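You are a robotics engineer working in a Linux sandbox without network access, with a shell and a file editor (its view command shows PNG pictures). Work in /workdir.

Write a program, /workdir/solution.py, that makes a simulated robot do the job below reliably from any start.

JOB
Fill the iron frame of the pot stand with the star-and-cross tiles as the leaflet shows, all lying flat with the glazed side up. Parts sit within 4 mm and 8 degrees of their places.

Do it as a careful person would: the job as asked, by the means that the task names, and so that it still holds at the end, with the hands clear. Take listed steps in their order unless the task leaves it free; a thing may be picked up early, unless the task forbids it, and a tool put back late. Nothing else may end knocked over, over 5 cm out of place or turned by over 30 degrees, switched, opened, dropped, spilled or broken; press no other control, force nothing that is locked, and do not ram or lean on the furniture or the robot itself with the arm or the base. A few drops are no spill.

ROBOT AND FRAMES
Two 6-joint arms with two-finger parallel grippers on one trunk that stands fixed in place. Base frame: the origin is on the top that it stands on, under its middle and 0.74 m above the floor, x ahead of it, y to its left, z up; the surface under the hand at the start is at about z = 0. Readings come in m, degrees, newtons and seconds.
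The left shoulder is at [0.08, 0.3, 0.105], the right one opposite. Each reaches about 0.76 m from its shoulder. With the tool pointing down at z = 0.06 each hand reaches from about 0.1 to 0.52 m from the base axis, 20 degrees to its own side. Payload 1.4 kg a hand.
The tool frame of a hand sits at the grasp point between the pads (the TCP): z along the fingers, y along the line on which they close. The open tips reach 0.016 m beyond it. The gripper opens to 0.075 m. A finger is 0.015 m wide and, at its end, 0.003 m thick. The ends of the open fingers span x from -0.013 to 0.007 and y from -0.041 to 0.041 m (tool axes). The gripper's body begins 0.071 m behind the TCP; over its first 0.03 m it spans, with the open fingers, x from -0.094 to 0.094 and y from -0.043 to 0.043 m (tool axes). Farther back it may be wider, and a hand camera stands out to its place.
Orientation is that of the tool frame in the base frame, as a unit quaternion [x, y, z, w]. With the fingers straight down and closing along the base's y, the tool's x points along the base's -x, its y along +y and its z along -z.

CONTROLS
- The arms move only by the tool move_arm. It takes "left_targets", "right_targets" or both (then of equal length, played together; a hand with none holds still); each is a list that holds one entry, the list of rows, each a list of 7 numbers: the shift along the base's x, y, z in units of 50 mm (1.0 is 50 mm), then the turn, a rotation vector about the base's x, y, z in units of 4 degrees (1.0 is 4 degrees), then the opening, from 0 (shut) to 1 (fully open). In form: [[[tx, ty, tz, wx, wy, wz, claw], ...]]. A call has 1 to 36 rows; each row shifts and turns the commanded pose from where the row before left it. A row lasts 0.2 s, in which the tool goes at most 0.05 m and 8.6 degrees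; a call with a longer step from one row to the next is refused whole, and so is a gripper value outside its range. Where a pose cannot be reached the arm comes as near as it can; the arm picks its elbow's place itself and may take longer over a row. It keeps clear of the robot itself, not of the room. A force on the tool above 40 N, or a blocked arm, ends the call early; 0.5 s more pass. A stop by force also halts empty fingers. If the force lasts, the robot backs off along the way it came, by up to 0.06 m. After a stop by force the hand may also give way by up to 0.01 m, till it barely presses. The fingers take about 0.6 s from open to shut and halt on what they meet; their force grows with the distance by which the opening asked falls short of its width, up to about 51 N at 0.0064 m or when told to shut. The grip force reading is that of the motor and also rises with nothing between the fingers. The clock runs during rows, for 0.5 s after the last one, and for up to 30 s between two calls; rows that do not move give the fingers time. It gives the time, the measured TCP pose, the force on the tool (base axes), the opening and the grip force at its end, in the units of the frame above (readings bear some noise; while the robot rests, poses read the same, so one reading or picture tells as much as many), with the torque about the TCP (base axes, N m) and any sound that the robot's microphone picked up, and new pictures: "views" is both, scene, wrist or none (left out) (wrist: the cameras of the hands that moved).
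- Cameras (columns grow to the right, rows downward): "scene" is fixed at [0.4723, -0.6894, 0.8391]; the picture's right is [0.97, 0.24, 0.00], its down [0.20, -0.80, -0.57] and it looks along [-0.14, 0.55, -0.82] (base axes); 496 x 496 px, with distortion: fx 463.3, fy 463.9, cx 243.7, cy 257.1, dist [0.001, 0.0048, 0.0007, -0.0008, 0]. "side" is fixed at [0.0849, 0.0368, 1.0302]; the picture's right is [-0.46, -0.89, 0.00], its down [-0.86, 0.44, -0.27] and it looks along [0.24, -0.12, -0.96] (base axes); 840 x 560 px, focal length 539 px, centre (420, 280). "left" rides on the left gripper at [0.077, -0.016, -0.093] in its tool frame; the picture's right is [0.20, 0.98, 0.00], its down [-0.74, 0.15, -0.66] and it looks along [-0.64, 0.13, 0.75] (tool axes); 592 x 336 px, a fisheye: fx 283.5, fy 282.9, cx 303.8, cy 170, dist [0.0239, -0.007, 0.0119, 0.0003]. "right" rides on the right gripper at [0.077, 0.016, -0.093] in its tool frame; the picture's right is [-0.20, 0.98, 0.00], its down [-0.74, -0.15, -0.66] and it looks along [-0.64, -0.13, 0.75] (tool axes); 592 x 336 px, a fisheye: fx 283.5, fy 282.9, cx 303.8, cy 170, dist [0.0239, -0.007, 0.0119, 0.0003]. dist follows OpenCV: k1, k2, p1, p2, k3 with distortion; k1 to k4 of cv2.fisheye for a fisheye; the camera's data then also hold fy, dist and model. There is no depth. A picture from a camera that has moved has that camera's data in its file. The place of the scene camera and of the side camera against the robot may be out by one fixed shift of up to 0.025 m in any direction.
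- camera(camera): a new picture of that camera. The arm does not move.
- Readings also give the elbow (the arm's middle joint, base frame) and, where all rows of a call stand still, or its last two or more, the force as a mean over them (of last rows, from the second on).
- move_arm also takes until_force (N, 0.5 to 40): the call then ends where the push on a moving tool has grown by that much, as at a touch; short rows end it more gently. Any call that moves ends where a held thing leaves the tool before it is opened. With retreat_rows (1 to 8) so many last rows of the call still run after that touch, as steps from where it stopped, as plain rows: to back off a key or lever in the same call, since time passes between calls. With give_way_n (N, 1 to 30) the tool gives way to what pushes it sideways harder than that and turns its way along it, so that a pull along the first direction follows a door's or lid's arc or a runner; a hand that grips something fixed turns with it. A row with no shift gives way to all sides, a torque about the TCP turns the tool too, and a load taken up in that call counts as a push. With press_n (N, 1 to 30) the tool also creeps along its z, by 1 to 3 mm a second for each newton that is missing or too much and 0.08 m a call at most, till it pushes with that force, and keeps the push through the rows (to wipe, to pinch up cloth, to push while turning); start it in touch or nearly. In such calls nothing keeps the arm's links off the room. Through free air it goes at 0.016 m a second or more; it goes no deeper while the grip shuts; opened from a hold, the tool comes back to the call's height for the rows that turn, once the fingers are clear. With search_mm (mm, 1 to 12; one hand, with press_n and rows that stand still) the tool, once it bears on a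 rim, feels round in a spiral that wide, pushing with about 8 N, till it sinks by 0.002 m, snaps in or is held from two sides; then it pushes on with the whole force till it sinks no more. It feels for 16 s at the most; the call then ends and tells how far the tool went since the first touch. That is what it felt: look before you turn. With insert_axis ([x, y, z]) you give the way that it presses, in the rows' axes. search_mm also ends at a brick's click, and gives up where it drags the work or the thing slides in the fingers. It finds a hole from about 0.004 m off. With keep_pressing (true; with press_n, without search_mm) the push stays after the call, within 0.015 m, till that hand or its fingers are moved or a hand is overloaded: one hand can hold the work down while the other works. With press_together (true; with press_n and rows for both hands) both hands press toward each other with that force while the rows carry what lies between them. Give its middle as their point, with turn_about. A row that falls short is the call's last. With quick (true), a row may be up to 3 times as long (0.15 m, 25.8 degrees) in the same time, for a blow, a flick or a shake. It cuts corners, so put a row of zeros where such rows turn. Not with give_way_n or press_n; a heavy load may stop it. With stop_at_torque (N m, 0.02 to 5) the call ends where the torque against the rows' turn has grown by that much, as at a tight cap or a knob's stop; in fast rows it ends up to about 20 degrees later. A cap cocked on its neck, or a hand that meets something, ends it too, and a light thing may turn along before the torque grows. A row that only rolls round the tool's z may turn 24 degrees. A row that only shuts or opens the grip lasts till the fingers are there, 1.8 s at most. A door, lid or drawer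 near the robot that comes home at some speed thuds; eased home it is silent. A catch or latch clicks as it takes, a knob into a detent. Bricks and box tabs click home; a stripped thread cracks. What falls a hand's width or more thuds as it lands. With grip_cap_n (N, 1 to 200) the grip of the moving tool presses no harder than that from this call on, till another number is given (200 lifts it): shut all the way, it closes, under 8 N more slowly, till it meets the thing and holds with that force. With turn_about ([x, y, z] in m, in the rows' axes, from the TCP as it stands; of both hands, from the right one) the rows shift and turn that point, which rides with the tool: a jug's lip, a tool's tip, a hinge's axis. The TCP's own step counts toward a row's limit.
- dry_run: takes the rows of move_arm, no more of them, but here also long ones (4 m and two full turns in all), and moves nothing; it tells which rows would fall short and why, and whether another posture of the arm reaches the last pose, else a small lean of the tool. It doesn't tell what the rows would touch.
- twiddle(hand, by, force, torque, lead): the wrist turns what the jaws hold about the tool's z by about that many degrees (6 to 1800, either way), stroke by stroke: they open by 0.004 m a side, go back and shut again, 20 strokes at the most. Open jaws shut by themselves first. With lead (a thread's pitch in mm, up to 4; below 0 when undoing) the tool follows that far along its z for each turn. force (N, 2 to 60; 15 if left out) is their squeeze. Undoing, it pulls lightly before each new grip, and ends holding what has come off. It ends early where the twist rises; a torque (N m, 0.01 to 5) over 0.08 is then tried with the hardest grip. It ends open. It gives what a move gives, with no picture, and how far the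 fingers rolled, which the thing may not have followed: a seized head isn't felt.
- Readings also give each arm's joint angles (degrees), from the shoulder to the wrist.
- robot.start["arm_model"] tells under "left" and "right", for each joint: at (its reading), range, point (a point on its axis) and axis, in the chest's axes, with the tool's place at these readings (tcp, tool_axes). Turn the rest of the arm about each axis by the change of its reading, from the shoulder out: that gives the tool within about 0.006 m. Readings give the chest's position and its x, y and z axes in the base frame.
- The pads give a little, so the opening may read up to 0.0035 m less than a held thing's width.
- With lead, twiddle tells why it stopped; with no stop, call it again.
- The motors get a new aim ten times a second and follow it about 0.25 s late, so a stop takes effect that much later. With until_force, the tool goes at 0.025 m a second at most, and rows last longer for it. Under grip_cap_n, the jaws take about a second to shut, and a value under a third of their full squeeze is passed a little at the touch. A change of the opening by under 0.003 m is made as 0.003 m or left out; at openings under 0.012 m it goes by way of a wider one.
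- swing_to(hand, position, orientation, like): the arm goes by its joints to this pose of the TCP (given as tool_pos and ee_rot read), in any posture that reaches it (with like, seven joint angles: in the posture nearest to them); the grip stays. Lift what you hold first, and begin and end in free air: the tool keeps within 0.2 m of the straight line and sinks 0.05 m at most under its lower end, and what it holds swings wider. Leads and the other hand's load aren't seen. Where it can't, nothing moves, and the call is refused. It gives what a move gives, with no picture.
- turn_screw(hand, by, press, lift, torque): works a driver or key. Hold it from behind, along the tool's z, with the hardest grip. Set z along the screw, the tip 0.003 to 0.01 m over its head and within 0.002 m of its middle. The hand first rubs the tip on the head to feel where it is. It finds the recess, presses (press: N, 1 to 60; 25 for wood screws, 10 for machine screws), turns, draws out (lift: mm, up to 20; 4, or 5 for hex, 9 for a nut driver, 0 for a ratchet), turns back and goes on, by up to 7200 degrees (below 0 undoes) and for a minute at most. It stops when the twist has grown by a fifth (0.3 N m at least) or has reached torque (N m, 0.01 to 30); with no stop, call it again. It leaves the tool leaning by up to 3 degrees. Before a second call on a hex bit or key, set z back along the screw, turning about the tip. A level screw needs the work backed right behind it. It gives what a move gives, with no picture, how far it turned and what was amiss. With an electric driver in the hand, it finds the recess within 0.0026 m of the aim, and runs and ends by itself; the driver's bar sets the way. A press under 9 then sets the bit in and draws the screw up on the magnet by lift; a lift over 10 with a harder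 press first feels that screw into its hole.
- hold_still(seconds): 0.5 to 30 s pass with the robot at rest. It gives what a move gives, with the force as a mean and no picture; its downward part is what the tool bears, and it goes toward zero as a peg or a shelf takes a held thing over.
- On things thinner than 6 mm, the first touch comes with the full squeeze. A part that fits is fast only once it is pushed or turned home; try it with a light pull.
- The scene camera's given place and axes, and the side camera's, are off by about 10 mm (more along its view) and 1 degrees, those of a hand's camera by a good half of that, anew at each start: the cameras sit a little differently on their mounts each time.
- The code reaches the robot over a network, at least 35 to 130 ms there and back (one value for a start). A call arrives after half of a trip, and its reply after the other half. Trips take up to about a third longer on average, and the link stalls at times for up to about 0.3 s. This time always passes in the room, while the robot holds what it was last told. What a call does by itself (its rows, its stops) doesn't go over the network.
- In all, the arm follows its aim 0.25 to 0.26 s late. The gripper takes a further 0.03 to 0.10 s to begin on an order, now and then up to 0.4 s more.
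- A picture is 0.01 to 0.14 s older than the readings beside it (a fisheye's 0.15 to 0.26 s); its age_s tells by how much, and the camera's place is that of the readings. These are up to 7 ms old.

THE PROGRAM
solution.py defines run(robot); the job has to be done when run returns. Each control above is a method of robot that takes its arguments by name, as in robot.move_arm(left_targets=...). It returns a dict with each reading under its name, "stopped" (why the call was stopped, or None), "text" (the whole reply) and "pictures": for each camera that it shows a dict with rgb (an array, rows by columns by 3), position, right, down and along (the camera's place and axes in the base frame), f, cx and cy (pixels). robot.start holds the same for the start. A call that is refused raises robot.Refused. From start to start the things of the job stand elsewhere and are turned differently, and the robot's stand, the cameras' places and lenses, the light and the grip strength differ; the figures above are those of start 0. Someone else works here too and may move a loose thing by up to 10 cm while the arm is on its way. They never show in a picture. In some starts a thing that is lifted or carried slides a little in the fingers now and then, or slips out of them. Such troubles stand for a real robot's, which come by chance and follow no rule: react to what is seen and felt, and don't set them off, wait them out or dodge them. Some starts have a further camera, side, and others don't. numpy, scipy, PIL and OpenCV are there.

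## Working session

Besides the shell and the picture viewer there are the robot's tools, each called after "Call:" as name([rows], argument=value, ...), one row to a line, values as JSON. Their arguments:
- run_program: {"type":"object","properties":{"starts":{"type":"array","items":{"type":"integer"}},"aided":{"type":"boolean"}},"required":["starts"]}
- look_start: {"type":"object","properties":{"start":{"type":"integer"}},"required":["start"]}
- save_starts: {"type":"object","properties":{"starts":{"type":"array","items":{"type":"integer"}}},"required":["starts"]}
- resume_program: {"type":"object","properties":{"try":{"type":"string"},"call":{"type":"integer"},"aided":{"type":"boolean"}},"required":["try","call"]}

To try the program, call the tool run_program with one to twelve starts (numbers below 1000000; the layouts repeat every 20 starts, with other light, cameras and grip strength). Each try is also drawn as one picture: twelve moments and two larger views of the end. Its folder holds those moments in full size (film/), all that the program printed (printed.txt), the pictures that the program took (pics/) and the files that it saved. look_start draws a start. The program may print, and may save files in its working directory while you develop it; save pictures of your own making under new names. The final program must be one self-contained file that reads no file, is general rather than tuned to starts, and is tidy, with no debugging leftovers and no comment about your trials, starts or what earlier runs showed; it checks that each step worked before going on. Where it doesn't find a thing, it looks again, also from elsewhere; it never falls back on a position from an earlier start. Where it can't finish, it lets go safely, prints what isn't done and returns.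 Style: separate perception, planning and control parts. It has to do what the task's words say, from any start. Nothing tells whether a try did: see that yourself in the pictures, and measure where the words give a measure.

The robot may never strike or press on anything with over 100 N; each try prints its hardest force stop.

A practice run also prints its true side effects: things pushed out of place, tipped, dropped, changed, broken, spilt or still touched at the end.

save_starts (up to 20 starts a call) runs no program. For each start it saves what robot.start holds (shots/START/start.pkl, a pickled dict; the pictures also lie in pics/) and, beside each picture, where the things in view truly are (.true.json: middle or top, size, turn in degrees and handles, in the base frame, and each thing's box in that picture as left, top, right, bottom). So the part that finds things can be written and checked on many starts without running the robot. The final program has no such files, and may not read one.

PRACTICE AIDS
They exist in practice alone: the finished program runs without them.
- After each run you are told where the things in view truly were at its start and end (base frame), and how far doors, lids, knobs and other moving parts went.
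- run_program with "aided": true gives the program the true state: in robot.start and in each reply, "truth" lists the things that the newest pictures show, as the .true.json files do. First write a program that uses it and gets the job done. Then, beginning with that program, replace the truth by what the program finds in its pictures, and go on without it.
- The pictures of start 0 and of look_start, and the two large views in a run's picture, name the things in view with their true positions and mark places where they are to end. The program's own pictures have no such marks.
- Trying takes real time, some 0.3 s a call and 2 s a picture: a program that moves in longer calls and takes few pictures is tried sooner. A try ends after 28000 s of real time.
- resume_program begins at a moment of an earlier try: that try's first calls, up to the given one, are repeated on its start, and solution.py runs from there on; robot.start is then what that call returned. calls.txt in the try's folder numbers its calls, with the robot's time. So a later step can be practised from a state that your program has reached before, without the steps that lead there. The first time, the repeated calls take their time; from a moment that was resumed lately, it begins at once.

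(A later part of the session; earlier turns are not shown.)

```bash
cd /workdir && ls && wc -l src/*.py && cat src/0_head.py src/1_see.py
```

```text
an1.py
an2.py
build.sh
dev.py
devwrap.py
ev.py
exp
fing.py
fing2.py
mont.py
pics
runs
shots
solution.py
src
start0
sub.py
t1.py
t2.py
t3.py
t4.py
t5.py
t6.py
t7.py
t8.py
t9.py
tab.py
v
  202 src/0_head.py
  300 src/1_see.py
  305 src/2_scene.py
  249 src/3_plan.py
  162 src/4_hand.py
  279 src/5_job.py
 1497 total
"""Lays the star-and-cross tiles into the iron frame of the pot stand.

All lengths are in metres and all angles in radians; a pose is a 4 x 4 matrix.
A tile's pose lies on its glazed face, at the centre of its pattern. The frame's
pose lies on the table under its middle, x along the side that leads away from
the robot.
"""
import itertools

import cv2
import numpy as np
from numpy.linalg import inv, norm
from scipy.spatial.transform import Rotation

MM = 0.001
DEG = np.pi / 180


# =============================================================================
# Geometry
# =============================================================================

def pose(rotation=np.eye(3), position=(0, 0, 0)):
    T = np.eye(4)
    T[:3, :3] = rotation
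    T[:3, 3] = position
    return T


def turn(axis, angle):
    """Rotation matrix (or an array of them) about coordinate axis 0, 1 or 2."""
    angle = np.asarray(angle, float)
    j, k = (axis + 1) % 3, (axis + 2) % 3
    R = np.zeros(angle.shape + (3, 3))
    R[..., axis, axis] = 1
    R[..., j, j] = R[..., k, k] = np.cos(angle)
    R[..., k, j] = np.sin(angle)
    R[..., j, k] = -np.sin(angle)
    return R


def level(x=0.0, y=0.0, z=0.0, yaw=0.0):
    return pose(turn(2, yaw), (x, y, z))


def downward(x, y, z, yaw=0.0, lean=0.0):
    """A tool pose with the fingers down, leaning forward about their closing line."""
    return pose(turn(2, yaw) @ turn(1, np.pi - lean), (x, y, z))


def raised(T, height):
    return level(z=height) @ T


def yaw_of(T):
    return np.arctan2(T[1, 0] - T[0, 1], T[0, 0] + T[1, 1])


def tilt_of(T):
    return np.arccos(np.clip(T[2, 2], -1, 1))


def levelled(T, z):
    return level(T[0, 3], T[1, 3], z, yaw_of(T))


def wrap(angle, period=2 * np.pi):
    return (angle + period / 2) % period - period / 2


def twist(v):
    return pose(Rotation.from_rotvec(v[3:]).as_matrix(), v[:3])


def untwist(T):
    return np.r_[T[:3, 3], Rotation.from_matrix(T[:3, :3]).as_rotvec()]


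def difference(A, B):
    """Shift and rotation vector, in base axes, that take pose A to pose B."""
    spin = Rotation.from_matrix(B[:3, :3] @ A[:3, :3].T).as_rotvec()
    return np.r_[B[:3, 3] - A[:3, 3], spin]


def moved(T, d):
    """The inverse of difference()."""
    return pose(Rotation.from_rotvec(d[3:]).as_matrix() @ T[:3, :3], T[:3, 3] + d[:3])


def apply(T, points):
    return points @ T[:3, :3].T + T[:3, 3]


def at_height(xy, z=0.0):
    return np.concatenate([xy, np.full(xy.shape[:-1] + (1,), z)], -1)


def grid(xs, ys):
    return np.stack(np.meshgrid(xs, ys), -1)


def spread(x, y, z, roll, pitch, yaw):
    """Standard deviations of a pose, given in millimetres and degrees."""
    return np.array([x * MM, y * MM, z * MM, roll * DEG, pitch * DEG, yaw * DEG])


def jacobian(f, n, step=1e-5):
    """Value and forward-difference Jacobian of f at the zero vector of length n."""
    value = f(np.zeros(n))
    return value, np.stack([(f(e * step) - value) / step for e in np.eye(n)], -1)


def depth_in(polygon, points):
    """Distance of points from a polygon's border: positive inside, negative outside."""
    nearest = np.full(points.shape[:-1], np.inf)
    inside = np.zeros(points.shape[:-1], bool)
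    for a, b in zip(polygon, np.roll(polygon, -1, 0)):
        e = b - a
        dx, dy = points[..., 0] - a[0], points[..., 1] - a[1]
        t = np.clip((dx * e[0] + dy * e[1]) / (e @ e), 0, 1)
        nearest = np.minimum(nearest, np.hypot(dx - t * e[0], dy - t * e[1]))
        inside ^= ((dy >= 0) != (dy >= e[1])) & ((dx * e[1] - dy * e[0]) * e[1] < 0)
    return np.where(inside, nearest, -nearest)


def along_border(polygon, per_side):
    ends = zip(polygon, np.roll(polygon, -1, 0))
    return np.concatenate([np.linspace(a, b, per_side, endpoint=False) for a, b in ends])


# =============================================================================
# The kit and the leaflet
# =============================================================================

PITCH = 72 * MM             # period of the star-and-cross pattern
JOINT = 0.6 * MM            # each tile is this much smaller all round than its cell
THICKNESS = 16 * MM
TRAY_FLOOR = 6 * MM
FRAME_OUTER, FRAME_INNER = 84.5 * MM, 72.5 * MM
FRAME_RIM, FRAME_FLOOR = 18 * MM, 7 * MM
LAID_TOP = FRAME_FLOOR + THICKNESS

# Shape, then the colours of the ground, the petals and the petals' eyes.
TEAL = ((45, 125, 130), (12, 58, 72), (150, 195, 200))
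SORTS = {
    'yellow corner': ('corner', ((200, 155, 60), (115, 62, 28), (230, 220, 195))),
    'teal edge': ('edge', TEAL),
    'blue star': ('star', ((25, 28, 95), (225, 225, 222), (185, 150, 70))),
    'cream star': ('star', ((225, 220, 212), (110, 45, 30), (25, 25, 100))),
    'teal cross': ('cross', TEAL),
}
SYMMETRY = {'corner': 1, 'edge': 1, 'star': 8, 'cross': 4}


def places(x, y, yaw, quarters):
    return [level(yaw=k * np.pi / 2) @ level(x, y, LAID_TOP, yaw) for k in quarters]


# The leaflet's steps in their order, each with its places in the frame.
LEAFLET = {
    'yellow corner': places(-PITCH, -PITCH, 0, range(4)),
    'teal edge': places(0, -PITCH, 0, range(4)),
    'blue star': places(PITCH / 2, -PITCH / 2, 0, (0, 2)),
    'cream star': places(PITCH / 2, PITCH / 2, 0, (0, 2)),
    'teal cross': places(0, 0, 0, (0,)),
}


def outline_of(shape):
    """An edge tile is the +y half of a cross, a corner tile its +x +y quarter."""
    tip = PITCH / 2
    a = tip / np.sqrt(2)
    b = tip - a
    quarter = np.array([[tip, 0], [a, b], [a, a] if shape == 'star' else [b, b], [b, a]])
    whole = np.concatenate([quarter @ turn(2, k * np.pi / 2)[:2, :2].T for k in range(4)])
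    cell = {'edge': whole[:9], 'corner': np.r_[whole[:5], [[0, 0]]]}.get(shape, whole)
    side = np.roll(cell, -1, 0) - cell
    after = side[:, ::-1] * (-1, 1) / norm(side, axis=1)[:, None]
    before = np.roll(after, 1, 0)
    return cell + JOINT * (after + before) / (1 + (after * before).sum(1))[:, None]


def painting_of(shape, points):
    """How deep points lie within the petals and within the petals' eyes."""
    radius = norm(points, axis=-1) / MM
    bearing = np.arctan2(points[..., 1], points[..., 0])
    sector = np.pi / (4 if shape == 'star' else 2)

    def petals(start, end, half_width, phase=0.0):
        angle = wrap(bearing + phase, sector)
        share = (radius * np.cos(angle) - start) / (end - start)
        depth = half_width * np.sin(np.pi * share) - np.abs(radius * np.sin(angle))
        return np.where((share > 0) & (share < 1), depth, -1)

    if shape == 'star':
        outer = np.maximum(petals(7, 31.5, 4.5), petals(17, 23, 1.2, sector / 2))
        inner = petals(12, 26, 2)
    else:
        outer, inner = petals(7, 32, 6), petals(12.5, 26.5, 2)
    return np.maximum(5.2 - radius, outer) * MM, np.maximum(2.7 - radius, inner) * MM


# =============================================================================
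# Perception: single pictures
# =============================================================================

TEXEL = 0.5 * MM
BACKDROP = (125, 140, 148)

# The hand cameras' nominal mounts, in the tool frame.
MOUNTS = {
    'right': twist(np.r_[0.077, 0.016, -0.093, np.radians([-29.55, -36.25, 96.82])]),
    'left': twist(np.r_[0.077, -0.016, -0.093, np.radians([-34.36, -27.98, 74.72])]),
}
# The two fingers' silhouettes as a hand camera sees them: the finger's side,
# and its corners in mm (tool x, distance from the gripping face, tool z).
FINGER_BORDERS = (
    (1, ((-52.74, 1.78, -45), (-9.11, -0.16, 13.82), (5.8, 0.03, 16.31), (6.7, 2.58, 16.42),
         (8.4, 6.71, -13.24), (8.44, 19.32, -43.7)), (24, 4, 2, 12, 24)),
    (-1, ((5.34, 24.47, -56), (6.83, 22.62, -47.56), (6.96, 7.15, -11.06), (6.7, 2.58, 16.42),
          (5.8, 0.03, 16.31), (-6.27, -0.25, 15.14), (-58.33, 2.54, -45)), (8, 24, 12, 2, 6, 24)),
)
# Sections through a finger in mm: tool z, least x, greatest x, thickness.
FINGER_SECTIONS = ((16.5, -6.5, 6.7, 2.6), (-12, -31, 8, 7), (-52, -62, 9, 27), (-70, -62, 12, 28))
PALM_ROW = 285              # the gripper's body fills the picture below this row


def blur(image, sigma):
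    return cv2.GaussianBlur(image, (0, 0), sigma) if sigma > 0.05 else image


def sample(image, pixels):
    return cv2.remap(image, np.ascontiguousarray(pixels, np.float32), None, cv2.INTER_LINEAR)


class View:
    """A hand camera's fisheye picture, the camera's pose and a mask of what is not hidden."""

    def __init__(self, picture, camera):
        self.rgb = picture['rgb'].astype(np.float32)
        self.grey = self.rgb.mean(2)
        self.focal = np.array([picture['f'], picture.get('fy', picture['f'])])
        self.centre = np.array([picture['cx'], picture['cy']])
        self.lens = np.r_[np.asarray(picture['dist'], float)[::-1], 1]
        self.camera = camera
        self.clear = np.zeros(self.grey.shape, np.float32)
        self.clear[3:PALM_ROW, 3:-3] = 1

    def pixels(self, T, points):
        """Where the points of a thing at pose T show in the picture."""
        P = apply(inv(self.camera) @ T, points)
        radius = np.hypot(P[..., 0], P[..., 1]) + 1e-12
        angle = np.minimum(np.arctan2(radius, P[..., 2]), 1.5)
        scale = angle * np.polyval(self.lens, angle * angle) / radius
        return P[..., :2] * scale[..., None] * self.focal + self.centre

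    def share_seen(self, T, points):
        return sample(self.clear, self.pixels(T, points)[None]).mean()

    def hide(self, T, convex_parts, margin=3):
        cover = np.zeros(self.clear.shape, np.uint8)
        for part in convex_parts:
            corners = self.pixels(T, part).round().astype(np.int32)
            cv2.fillConvexPoly(cover, cv2.convexHull(corners), 1)
        self.clear[cv2.dilate(cover, np.ones((2 * margin + 1,) * 2, np.uint8)) > 0] = 0

    def hide_fingers(self, tool, opening):
        parts = []
        for side in (1, -1):
            rings = [np.array([[x * MM, side * (y * MM + opening / 2), z * MM]
                               for x in (back, front) for y in (0, thick)])
                     for z, back, front, thick in FINGER_SECTIONS]
            parts += [np.r_[a, b] for a, b in zip(rings, rings[1:])]
        self.hide(tool, parts)


def edge_normals(view, T, points, ahead):
    """Pixels of points on an edge, and the edge's normals there (to the left of `ahead`)."""
    at = view.pixels(T, points)
    tangent = view.pixels(T, ahead) - at
    return at, tangent[:, ::-1] * (1, -1) / (norm(tangent, axis=1)[:, None] + 1e-12)


def fit_edges(view, T, start, sigma, points, hits, normals, scale):
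    """Moves pose T so that the points show on the edges found. Also gives information and misses."""
    prior = np.diag(sigma ** -2.0)
    for sweep in range(1, 6):
        miss, J = jacobian(lambda d: ((view.pixels(T @ twist(d), points) - hits) * normals).sum(1), 6)
        width = max(0.3, scale / sweep)
        weighted = J.T / (1 + (miss / width) ** 2) ** 2 / (2 * width) ** 2
        pull = weighted @ miss + prior @ untwist(inv(start) @ T)
        T = T @ twist(-np.linalg.solve(weighted @ J + prior, pull))
    return T, weighted @ J, miss


def fit_dark_border(view, T, sigma, points, ahead, reaches, darkest_first=False):
    """Fits the pose of a black thing to the edges between it and its brighter ground.

    Returns the pose, its information and the numbers of points that match and that are in sight.
    """
    start = T
    for reach in reaches:
        at, normals = edge_normals(view, T, points, ahead)
        steps = np.arange(-reach - 2, reach + 2.01, 0.5)
        line = at[:, None] + steps[:, None] * normals[:, None]
        along = normals[:, None, ::-1] * (-1, 1)
        profile = sum(sample(view.grey, line + k * along) for k in (-1, 0, 1)) / 3
        profile = cv2.GaussianBlur(profile, (7, 1), 1.0)
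        rise = profile[:, 2:] - profile[:, :-2]
        row = np.arange(len(at))
        peak = (rise / (profile[:, :-2] + 25) if darkest_first else rise)[:, 3:-3].argmax(1) + 3
        for _ in range(3):
            climb = np.stack([rise[row, peak + k] for k in (-1, 0, 1)]).argmax(0) - 1
            peak = np.clip(peak + climb, 2, rise.shape[1] - 3)
        a, b, c = (rise[row, peak + k] for k in (-1, 0, 1))
        offset = steps[peak + 1] + np.clip((c - a) / np.maximum(2 * (2 * b - a - c), 1e-6), -1, 1) / 2
        hits = at + offset[:, None] * normals
        in_sight = sample(view.clear, hits[None])[0] > 0.99
        good = in_sight & (b > 6) & (profile[row, np.maximum(peak - 4, 0)] < (75 if darkest_first else 190))
        if good.sum() < 15:
            return start, np.zeros((6, 6)), 0, in_sight.sum()
        T, information, miss = fit_edges(view, T, start, sigma, points[good], hits[good], normals[good], reach / 2)
    return T, information, (np.abs(miss) < 0.8).sum(), in_sight.sum()


def fit_mount(picture, side, opening):
    """The camera's true pose in the tool frame, from the open fingers' silhouettes."""
    hand = 1 if side == 'right' else -1
    points, ahead = [], []
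    for finger, corners, counts in FINGER_BORDERS:
        corners = (np.array(corners) * MM + (0, opening / 2, 0)) * (1, finger * hand, 1)
        for a, b, count in zip(corners, corners[1:], counts):
            share = (0.08 + 0.84 * (np.arange(count) + 0.5) / count)[:, None]
            points.append(a + share * (b - a))
            ahead.append(points[-1] + 0.01 * hand * (b - a))
    points, ahead, view = np.concatenate(points), np.concatenate(ahead), View(picture, np.eye(4))
    fits = [fit_dark_border(view, inv(level(*guess) @ MOUNTS[side]), spread(6, 6, 6, 0.6, 0.6, 0.6),
                            points, ahead, (24, 16, 10, 6, 4, 2, 2), darkest_first=True)
            for guess in np.r_[np.zeros((1, 3)), np.eye(3), -np.eye(3)] * 8 * MM]
    T, _, matched, _ = max(fits, key=lambda fit: fit[2])
    return inv(T), matched / len(points)


class Shape:
    """A tile's face as shares of ground, petal, eye and surroundings on a fine grid."""

    def __init__(self, name):
        self.name = name
        self.outline = outline_of(name)
        low = np.floor(self.outline.min(0) / TEXEL) - 8
        high = np.ceil(self.outline.max(0) / TEXEL) + 8
        axes = [np.arange(a, b + 1) * TEXEL for a, b in zip(low, high)]
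        fine = grid(*[(axis[:, None] + (np.arange(4) - 1.5) * TEXEL / 4).ravel() for axis in axes])
        tile, petal, eye = (np.clip(depth / (TEXEL / 4) + 0.5, 0, 1)
                            for depth in (depth_in(self.outline, fine), *painting_of(name, fine)))
        layers = np.stack([tile * (1 - petal), tile * (petal - eye), tile * eye, 1 - tile], -1)
        self.layers = cv2.resize(layers.astype(np.float32), (len(axes[0]), len(axes[1])),
                                 interpolation=cv2.INTER_AREA)
        self.points = at_height(grid(*axes))
        self.depth = depth_in(self.outline, self.points[..., :2])
        self.face = self.points[::4, ::4][self.depth[::4, ::4] > 0]
        self.middle = self.face.mean(0)
        self.radius = norm(self.outline - self.middle[:2], axis=1).max()
        hub = np.full(2, JOINT * 2)
        wedges = [np.array([hub, a, b]) for a, b in zip(self.outline, np.roll(self.outline, -1, 0))]
        self.solid = [np.r_[at_height(w), at_height(w, -THICKNESS)] for w in wedges]


SHAPES = {name: Shape(name) for name in SYMMETRY}


def shape_of(sort):
    return SHAPES[SORTS[sort][0]]


class Sighting:
    """A thing's pose as fitted to one picture, and how well the picture fixes it."""

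    def __init__(self, T, information, quality, seen, colours=None):
        self.T, self.information = T, information
        self.quality, self.seen, self.colours = quality, seen, colours


def fit_tile(view, shape, start, sigma, levels=(1.8 * MM, 0.9 * MM, 0)):
    """Aligns a tile's painted face with the picture, from coarse to fine.

    The colours are estimated along with the pose, so light and glare do not matter.
    """
    T, prior = start, np.diag(sigma ** -2.0)
    ring = ((shape.depth < -0.6 * MM) & (shape.depth > -2.5 * MM)).astype(np.float32)[..., None]
    ring_weight = blur(ring, 3)[..., None] + 1e-6
    ridge = np.diag(np.tile([1e-3, 0.3, 0.3, 1, 1, 1], 3))
    for smoothing in np.array(levels) / TEXEL:
        corner = view.pixels(T, shape.middle + np.r_[np.zeros((1, 3)), np.eye(3)[:2] * TEXEL])
        stretch = corner[1:] - corner[0]
        haze = 0.64 * inv(stretch @ stretch.T + 1e-3 * np.eye(2)) + (smoothing ** 2 + 0.02) * np.eye(2)
        width = np.sqrt(haze.trace() / 2)
        taps = np.arange(-min(int(4 * width) + 1, 20), min(int(4 * width) + 1, 20) + 1)
        offsets = grid(taps, taps)
        kernel = np.exp(-0.5 * ((offsets @ inv(haze)) * offsets).sum(-1))
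        layers = cv2.filter2D(shape.layers, -1, kernel / kernel.sum(), borderType=cv2.BORDER_REPLICATE)
        slope_y, slope_x = np.gradient(layers, TEXEL, axis=(0, 1))
        stride = max(1, int(width + 0.5))
        wanted = np.zeros(shape.depth.shape, bool)
        wanted[::stride, ::stride] = shape.depth[::stride, ::stride] > -0.6 * MM
        for _ in range(5):
            pixels = view.pixels(T, shape.points)
            raw = sample(view.rgb, pixels)
            used = wanted & (blur(sample(view.clear, pixels), smoothing) > 0.9)
            if used.sum() < 0.1 * wanted.sum() + 20:
                return None
            shown = blur(raw, smoothing)[used]
            around = (blur(raw * ring, 3) / ring_weight)[used]
            points, share = shape.points[used], layers[used]
            d = (points - shape.middle)[:, :2] / (30 * MM)
            smooth = np.c_[np.ones(len(d)), d, d ** 2, d.prod(1)]
            design = (share[:, :3, None] * smooth[:, None]).reshape(len(d), -1)
            target = shown - share[:, 3:] * around
            weight = trust = 1 / (1 + 6 * share[:, 3])
            for _ in range(2):
                solver = inv((design.T * weight) @ design + ridge) @ (design.T * weight)
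                paint = solver @ target
                miss = target - design @ paint
                error = (miss ** 2).mean(1)
                noise = np.median(error) + 1
                weight = trust / (1 + error / (6 * noise))
            paint = paint.reshape(3, 6, 3)
            colours = np.concatenate([np.einsum('nb,lbc->nlc', smooth, paint), around[:, None]], 1)
            gx, gy = (np.einsum('nl,nlc->nc', slope[used], colours) for slope in (slope_x, slope_y))
            ray = points - (inv(T) @ view.camera)[:3, 3]
            gradient = np.stack([gx, gy, -(gx * ray[:, :1] + gy * ray[:, 1:2]) / ray[:, 2:]], -1)
            J = -np.concatenate([gradient, np.cross(points[:, None], gradient)], -1).reshape(len(d), -1)
            J = (J - design @ (solver @ J)).reshape(-1, 6)
            weighted = J.T * np.repeat(weight, 3) / (36 * noise * (width / stride) ** 2)
            pull = weighted @ miss.ravel() - prior @ untwist(inv(start) @ T)
            step = np.linalg.solve(weighted @ J + prior, pull)
            T = T @ twist(step)
            if np.all(np.abs(step) < spread(0.05, 0.05, 0.05, 0.1, 0.1, 0.1)):
                break
    plain = shown - smooth @ np.linalg.lstsq(smooth, shown, rcond=None)[0]
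    quality = 1 - (error @ trust) / ((plain ** 2).mean(1) @ trust + 1e-6)
    mean_colours = np.einsum('nl,nlc->lc', share, colours) / (share.sum(0)[:, None] + 1e-6)
    return Sighting(T, weighted @ J, quality, used.sum() / wanted.sum(), mean_colours)


def features(image):
    """Edge directions regardless of contrast, and hues, each as a vector of at most unit length."""
    gx, gy = (cv2.Sobel(image, cv2.CV_32F, k, 1 - k) / 8 for k in (1, 0))
    xx, yy, xy = (gx * gx).mean(-1), (gy * gy).mean(-1), (gx * gy).mean(-1)
    edges = np.stack([xx - yy, 2 * xy], -1) / (xx + yy + 25)[..., None]
    red, green, blue = np.moveaxis(image, -1, 0)
    hue = np.stack([red - green, (red + green) / 2 - blue], -1) / (image.mean(-1) + 30)[..., None]
    return edges, hue / np.sqrt((hue ** 2).sum(-1) + 0.16)[..., None]


class Plan:
    """A picture redrawn as seen from straight above a plane, for finding tiles in it."""

    def __init__(self, view, plane, half_size, cell):
        self.plane, self.cell = plane, cell
        self.axis = np.arange(-round(half_size / cell), round(half_size / cell) + 1) * cell
        pixels = view.pixels(plane, at_height(grid(self.axis, self.axis)))
        self.clear = sample(view.clear, pixels)
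        self.fields = [f * self.clear[..., None] for f in features(blur(sample(view.rgb, pixels), 0.7))]

    def scores(self, sort, yaw, least_seen):
        """How well the edges and the hues agree, with the tile's middle at each cell."""
        shape = shape_of(sort)
        reach = int((shape.radius + 3 * MM) / self.cell)
        steps = np.arange(-reach, reach + 1) * self.cell
        at = (grid(steps, steps) @ turn(2, yaw)[:2, :2] + (shape.middle - shape.points[0, 0])[:2]) / TEXEL
        tile = sample(blur(shape.layers[..., :3], 0.8 * self.cell / TEXEL), at)
        cover = tile.sum(-1, keepdims=True)
        image = tile @ np.float32(SORTS[sort][1]) + (1 - cover) * np.float32(BACKDROP)
        edges, hue = features(image)
        result = []
        for field, template in zip(self.fields, (edges, hue * cover)):
            energy = (template ** 2).sum(-1)
            match = sum(cv2.filter2D(field[..., k], -1, template[..., k], borderType=cv2.BORDER_CONSTANT)
                        for k in range(2))
            seen = cv2.filter2D(self.clear, -1, energy, borderType=cv2.BORDER_CONSTANT)
            result.append(match / np.maximum(seen, least_seen * energy.sum()))
        return result

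    def peaks(self, sort, yaws, count, least_seen=0.7, radius=np.inf):
        """The best few (score, pose) for a sort of tile."""
        maps = []
        for yaw in yaws:
            edges, hue = self.scores(sort, yaw, least_seen)
            maps.append(edges + 0.3 * np.minimum(hue, 1))
        cells = grid(self.axis, self.axis)
        best = np.where(norm(cells, axis=-1) < radius, np.max(maps, 0), -1)
        found = []
        for _ in range(count):
            index = np.unravel_index(best.argmax(), best.shape)
            yaw = yaws[np.argmax([m[index] for m in maps])]
            T = self.plane @ level(*cells[index], 0, yaw) @ level(*-shape_of(sort).middle)
            found.append((best[index], T))
            best[norm(cells - cells[index], axis=-1) < 15 * MM] = -1
        return found
```

```bash
cd /workdir && cat src/2_scene.py
```

```text
def painted_like(sort, colours):
    """Whether fitted colours of ground, petal and eye are those of this sort of tile."""
    nominal = np.array(SORTS[sort][1], float)
    a, b = nominal - nominal.mean(0), colours[:3] - colours[:3].mean(0)
    alike = (a * b).sum() / (norm(a) * norm(b) + 1e-6)
    hues = [c[:2].mean(0) - c[:2].mean() for c in (nominal, colours)]
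    return alike > 0.75 and norm(b) > 0.15 * norm(a) and hues[0] @ hues[1] > 0.5 * norm(hues[0]) * norm(hues[1])


def overlap(sort_a, A, sort_b, B):
    """The share of tile a's face that lies over tile b's."""
    points = apply(inv(B) @ A, shape_of(sort_a).face)
    return (depth_in(shape_of(sort_b).outline, points[:, :2]) > 0).mean()


def track_tile(view, sort, expected, radius, sigma):
    """Finds a tile again near its expected pose."""
    shape = shape_of(sort)
    start = expected
    if radius:
        plan = Plan(view, expected @ level(*shape.middle), shape.radius + radius + 5 * MM, MM)
        start = plan.peaks(sort, np.radians([-12, -6, 0, 6, 12]), 1, 0.4, radius)[0][1]
    found = fit_tile(view, shape, start, sigma)
    return found if found and found.quality > 0.72 else None


def detect_tiles(view, height):
    """All tiles that show their glazed face clearly, as (sort, sighting)."""
    centre = view.camera[:3, 3] + 0.1 * view.camera[:3, 2]
    plan = Plan(view, level(*centre[:2], height), 0.24, 1.5 * MM)
    found = []
    for sort in reversed(SORTS):
        shape = shape_of(sort)
        star = shape.name == 'star'
        yaws = np.arange(0, 360 / SYMMETRY[shape.name], 7.5 if star else 15) * DEG
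        for score, T in plan.peaks(sort, yaws, 6):
            if score < (0.35 if star else 0.62) or any(overlap(sort, T, s, f.T) > 0.6 for s, f in found):
                continue
            sighting = fit_tile(view, shape, T, spread(10, 10, 15, 6, 6, 8))
            if (sighting and sighting.quality > 0.85 and sighting.seen > 0.75
                    and painted_like(sort, sighting.colours)):
                found.append((sort, sighting))
    return found


def frame_border(view, guesses, count, trim):
    """For guesses (x, y, yaw): points on the frame's outer silhouette, and its outward normals."""
    sides = turn(2, guesses[:, 2:] + np.arange(4) * np.pi / 2)
    outward, along = sides[:, :, None, :, 0], sides[:, :, None, :, 1]
    centre = at_height(guesses[:, None, None, :2])
    faces_away = ((view.camera[:3, 3] - centre) * outward).sum(-1, keepdims=True) < FRAME_OUTER
    steps = np.linspace(-1, 1, count)[:, None] * (FRAME_OUTER - trim)
    return centre + FRAME_OUTER * outward + steps * along + faces_away * (0, 0, FRAME_RIM), outward


def border_steps(view, points, outward, gap):
    """How clearly the black frame meets the table at each point (0 to 1), and whether it is in sight."""
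    warmth = 1.6 * view.rgb[..., 0] - 0.6 * view.rgb[..., 2]
    inner, outer = (view.pixels(np.eye(4), points + side * gap * outward).reshape(len(points), -1, 2)
                    for side in (-1, 1))
    dark, bright = sample(warmth, inner), sample(warmth, outer)
    step = np.clip((bright - dark) / np.percentile(warmth[::8, ::8], 85) / 0.7, 0, 1) * (dark < 0.7 * bright)
    sight = sample(view.clear, inner) * sample(view.clear, outer)
    return step.reshape(points.shape[:-1]), sight.reshape(points.shape[:-1])


def track_frame(view, expected):
    """Finds each of the frame's sides near where it is expected, then fits its pose to them."""
    guess = np.r_[expected[:2, 3], yaw_of(expected)]
    T = levelled(expected, 0)
    border, outward = (a[0] for a in frame_border(view, guess[None], 40, 3 * MM))
    shifts = np.arange(-36, 37)
    step, sight = border_steps(view, border + shifts[:, None, None, None] * MM * outward, outward, 1.5 * MM)
    lines = grid(np.arange(-26, 27), np.arange(-9, 10)).reshape(-1, 2) @ [np.ones(40), np.linspace(-1, 1, 40)]
    cells = np.round(lines).astype(int) - shifts[0], slice(None), np.arange(40)
    scores = ((step - 0.25) * sight)[cells].sum(1) - 0.08 * np.abs(lines).mean(1)[:, None]
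    found = border + lines[scores.argmax(0)][..., None] * MM * outward
    used = ((sample(view.clear, view.pixels(np.eye(4), found)) > 0.99) & (scores.max(0) > 1.5)[:, None]).ravel()
    if used.sum() < 25:
        return None
    back = MM * outward[..., [1, 0, 2]] * (1, -1, 0)
    points, ahead = (apply(inv(T), p.reshape(-1, 3)) for p in (border, border + back))
    hits, normals = edge_normals(view, np.eye(4), found.reshape(-1, 3), (found + back).reshape(-1, 3))
    sigma = spread(12, 12, 6, 2.5, 2.5, 4)
    T = fit_edges(view, T, T, sigma, points[used], hits[used], normals[used], 24)[0]
    eye = (inv(T) @ view.camera)[:3, 3]
    faces_away = np.repeat([(eye @ turn(2, k * np.pi / 2))[0] < FRAME_OUTER for k in range(4)], 40)
    points[:, 2] = ahead[:, 2] = faces_away * FRAME_RIM
    T, information, matched, in_sight = fit_dark_border(view, T, sigma, points, ahead, (5, 3, 2, 2))
    if matched < 30 or matched < 0.87 * in_sight:
        return None
    return Sighting(T, information, matched / in_sight, in_sight / len(points))


def detect_frame(view):
    """Searches the whole view for the frame."""
    centre = view.camera[:3, 3] + 0.15 * view.camera[:3, 2]
    shifts = grid(*[np.arange(-20, 21) * 8 * MM] * 2).reshape(-1, 2) + centre[:2]
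    best = []
    for yaw in np.arange(-45, 45, 7.5) * DEG:
        guesses = at_height(shifts, yaw)
        step, sight = border_steps(view, *frame_border(view, guesses, 10, 12 * MM), 7 * MM)
        scores = ((step - 0.35) * sight).mean((1, 2))
        best.append((scores.max(), *guesses[scores.argmax()]))
    _, x, y, yaw = max(best)
    found = track_frame(view, level(x, y, 0, yaw))
    return found if found and found.seen > 0.5 else None


# =============================================================================
# Perception: where everything is
# =============================================================================

def scatter(sighting, view, radius):
    """Covariance of a sighting: its picture's noise, and what the thing's model may be off."""
    C = inv(sighting.information + np.eye(6)) + np.diag(np.r_[[0.12 * MM] * 3, [0.3 * MM / radius] * 3] ** 2)
    ray = (inv(sighting.T) @ view.camera)[:3, 3]
    C[:3, :3] += np.outer(ray, ray) * (0.2 * MM / radius) ** 2
    return C


class Tile:
    """A tile lying about (T in the base frame) or laid (T in the iron frame's own)."""

    def __init__(self, sort, T, on_tray):
        self.sort, self.shape, self.T = sort, shape_of(sort), T
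        self.on_tray = on_tray
        self.place = None
        self.flat = True
        self.failures = 0


class Scene:
    """The poses of the frame and the tiles, as last seen from a hand."""

    def __init__(self):
        self.frame = None
        self.tiles = []

    def pose_of(self, tile):
        return tile.T if tile.place is None else self.frame @ tile.T

    def laid(self):
        return [tile for tile in self.tiles if tile.place is not None]

    def loose(self, sort=None):
        return [tile for tile in self.tiles if tile.place is None and sort in (None, tile.sort)]

    def track_held(self, hand, view):
        """Measures how the held tile sits between the fingers, and hides it in the view."""
        tile, grip = hand.held, hand.grip
        sigma = spread(3, 0.4, 2, 0.8, 5, 0.8)
        if grip.crosswise:
            sigma = sigma[[1, 0, 2, 4, 3, 5]]
        for radius in (0, 20 * MM):
            found = track_tile(view, tile.sort, hand.tool @ grip.squared(hand.load), radius, sigma)
            if found:
                hand.load = inv(hand.tool) @ found.T
                break
        view.hide(hand.tool @ hand.load, tile.shape.solid)
        return found

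    def observe(self, hand, focus=None):
        """Takes a picture and updates what it shows. Returns the things that were recognised."""
        view = hand.view()
        seen = {}
        if hand.held:
            held = self.track_held(hand, view)
        eye = view.camera[:3, 3]
        frame = self.frame
        if frame is not None and norm(frame[:3, 3] - eye) < 0.33:
            found = track_frame(view, frame)
            if found:
                seen['frame'], frame = found, found.T

        def distance(tile):
            return -1 if tile is focus else norm(self.pose_of(tile)[:3, 3] - hand.tool[:3, 3])

        for group, count in ((self.laid() if seen else [], 9), (self.loose(), 3)):
            for tile in [t for t in sorted(group, key=distance) if distance(t) < 0.16][:count]:
                T = tile.T if tile.place is None else frame @ tile.T
                if view.share_seen(T, tile.shape.face) < 0.3:
                    continue
                radii = (22 * MM,) if tile.place is None else (0, 10 * MM) if tile is focus else (0,)
                for radius in radii:
                    found = track_tile(view, tile.sort, T, radius, spread(4, 4, 6, 4, 4, 5))
                    if found:
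                        seen[tile] = found
                        break
        self.fuse(hand, view, seen)
        if hand.held and held:
            seen[hand.held] = held
        return seen

    def belief(self, thing, frame):
        """Where a thing is taken to be before a picture, and how surely."""
        if thing == 'frame':
            return frame, np.zeros(6)
        if not thing.flat:
            return self.pose_of(thing), spread(10, 10, 10, 20, 20, 10)
        if thing.place is not None:
            return frame @ levelled(thing.T, LAID_TOP), spread(0.6, 0.6, 0.1, 0.1, 0.1, 0.8)
        if thing.on_tray:
            return levelled(thing.T, TRAY_FLOOR + THICKNESS), spread(15, 15, 0.1, 0.1, 0.1, 10)
        return levelled(thing.T, thing.T[2, 3]), spread(15, 15, 3, 0.1, 0.1, 10)

    def fuse(self, hand, view, seen):
        """Finds the hand's true height and tilt from things that lie flat, then updates them."""
        if not seen:
            return
        old_tool, things = hand.tool, list(seen)
        start = levelled(seen['frame'].T, 0) if 'frame' in seen else self.frame
        noise = [scatter(seen[t], view, FRAME_OUTER if t == 'frame' else t.shape.radius) for t in things]
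        doubt = [np.diag(self.belief(t, np.eye(4))[1] ** 2) for t in things]
        stiffness = [inv(a + b) for a, b in zip(noise, doubt)]

        def state(x):
            frame = start @ level(x[3], x[4], 0, x[5]) if start is not None else None
            return hand.true_pose(hand.read, hand.error + x[:3]) @ inv(old_tool), frame

        def misses(x):
            shift, frame = state(x)
            return np.array([untwist(inv(self.belief(t, frame)[0]) @ shift @ seen[t].T) for t in things])

        prior = np.diag(np.r_[np.zeros(3), spread(8, 8, 1, 1, 1, 4)[[0, 1, 5]] ** -2])
        prior[:3, :3] = inv(hand.doubt)
        x = np.zeros(6)
        for sweep in range(6):
            miss, J = jacobian(lambda d: misses(x + d), 6)
            surprise = np.array([m @ S @ m for m, S in zip(miss, stiffness)])
            weight = 1 / (1 + (surprise / (30 * 4 ** max(0, 3 - sweep))) ** 2)
            H = prior + sum(w * j.T @ S @ j for w, j, S in zip(weight, J, stiffness))
            pull = prior @ x + sum(w * j.T @ S @ m for w, j, S, m in zip(weight, J, stiffness, miss))
            x -= np.linalg.solve(H, pull)
        shift, frame = state(x)
        for thing, miss, N, D in zip(things, misses(x), noise, doubt):
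            if thing == 'frame':
                continue
            upright = np.diag(spread(1, 1, 1, 1.5, 1.5, 1)[2:5] ** 2) + (N + D)[2:5, 2:5]
            expected = self.belief(thing, frame)[0]
            if thing.flat and miss[2:5] @ inv(upright) @ miss[2:5] < 14:
                T = expected @ twist(D @ inv(N + D) @ miss)
            else:
                T = expected @ twist(miss)
                thing.flat = thing.on_tray = False
            thing.T = T if thing.place is None else inv(frame) @ T
        self.frame = frame
        hand.error, hand.doubt = hand.error + x[:3], inv(H)[:3, :3]
        view.camera = shift @ view.camera

    def discover(self, hand, on_trays):
        """Takes a picture and searches all of it for the frame and for tiles not known yet."""
        view = hand.view()
        for _ in range(2 if hand.doubt[1, 1] > (1.5 * DEG) ** 2 else 1):
            seen = {}
            found = detect_frame(view)
            if found:
                facing = 0 if self.frame is None else yaw_of(self.frame)
                quarters = round((facing - yaw_of(found.T)) / (np.pi / 2))
                seen['frame'] = track_frame(view, found.T @ level(yaw=quarters * np.pi / 2)) or found
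                self.frame = levelled(seen['frame'].T, 0)
            for sort, sighting in detect_tiles(view, TRAY_FLOOR + THICKNESS):
                tile = self.identify(sort, sighting.T, on_trays, seen)
                if tile:
                    seen[tile] = sighting
            self.fuse(hand, view, seen)
        return seen

    def identify(self, sort, T, on_trays, taken):
        """The known tile that a detection is, or a new one."""
        if abs(T[2, 3] - LAID_TOP) > 35 * MM or tilt_of(T) > 45 * DEG:
            return None
        middle = shape_of(sort).middle
        known = [t for t in self.tiles if t.sort == sort]
        apart = [norm((apply(self.pose_of(t), middle) - apply(T, middle))[:2]) for t in known]
        if known and min(apart) < 35 * MM:
            tile = known[np.argmin(apart)]
            if tile.place is not None or tile in taken:
                return None
            tile.T = levelled(T, tile.T[2, 3])
            return tile
        if any(overlap(sort, T, t.sort, self.pose_of(t)) > 0.5 and SORTS[t.sort][1] == SORTS[sort][1]
               for t in self.tiles):
            return None
        tile = Tile(sort, levelled(T, LAID_TOP), on_trays)
        self.tiles.append(tile)
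        return tile

    def free_spots(self, view, radius):
        """Places in the view where the ground is plain and bare within a radius."""
        centre = view.camera[:3, 3] + 0.12 * view.camera[:3, 2]
        steps = np.arange(-100, 101) * 2 * MM
        points = at_height(grid(steps, steps) + centre[:2], TRAY_FLOOR / 2)
        pixels = view.pixels(np.eye(4), points)
        shade = np.log(blur(sample(view.rgb, pixels), 1.0) + 20)
        slope = np.hypot(*np.gradient(shade, axis=(0, 1))).max(-1)
        bare = (slope < 0.03) & (sample(view.clear, pixels) > 0.99)
        bare &= np.abs(apply(inv(self.frame), points)[..., :2]).max(-1) > FRAME_OUTER + 15 * MM
        for tile in self.loose():
            bare &= norm(points[..., :2] - apply(tile.T, tile.shape.middle)[:2], axis=-1) > tile.shape.radius
        room = cv2.distanceTransform(np.pad(bare, 1).astype(np.uint8), cv2.DIST_L2, 5)[1:-1, 1:-1] * 2 * MM
        points, room = points[::5, ::5], room[::5, ::5]
        return points[room > radius][:, :2], room[room > radius] - radius
```

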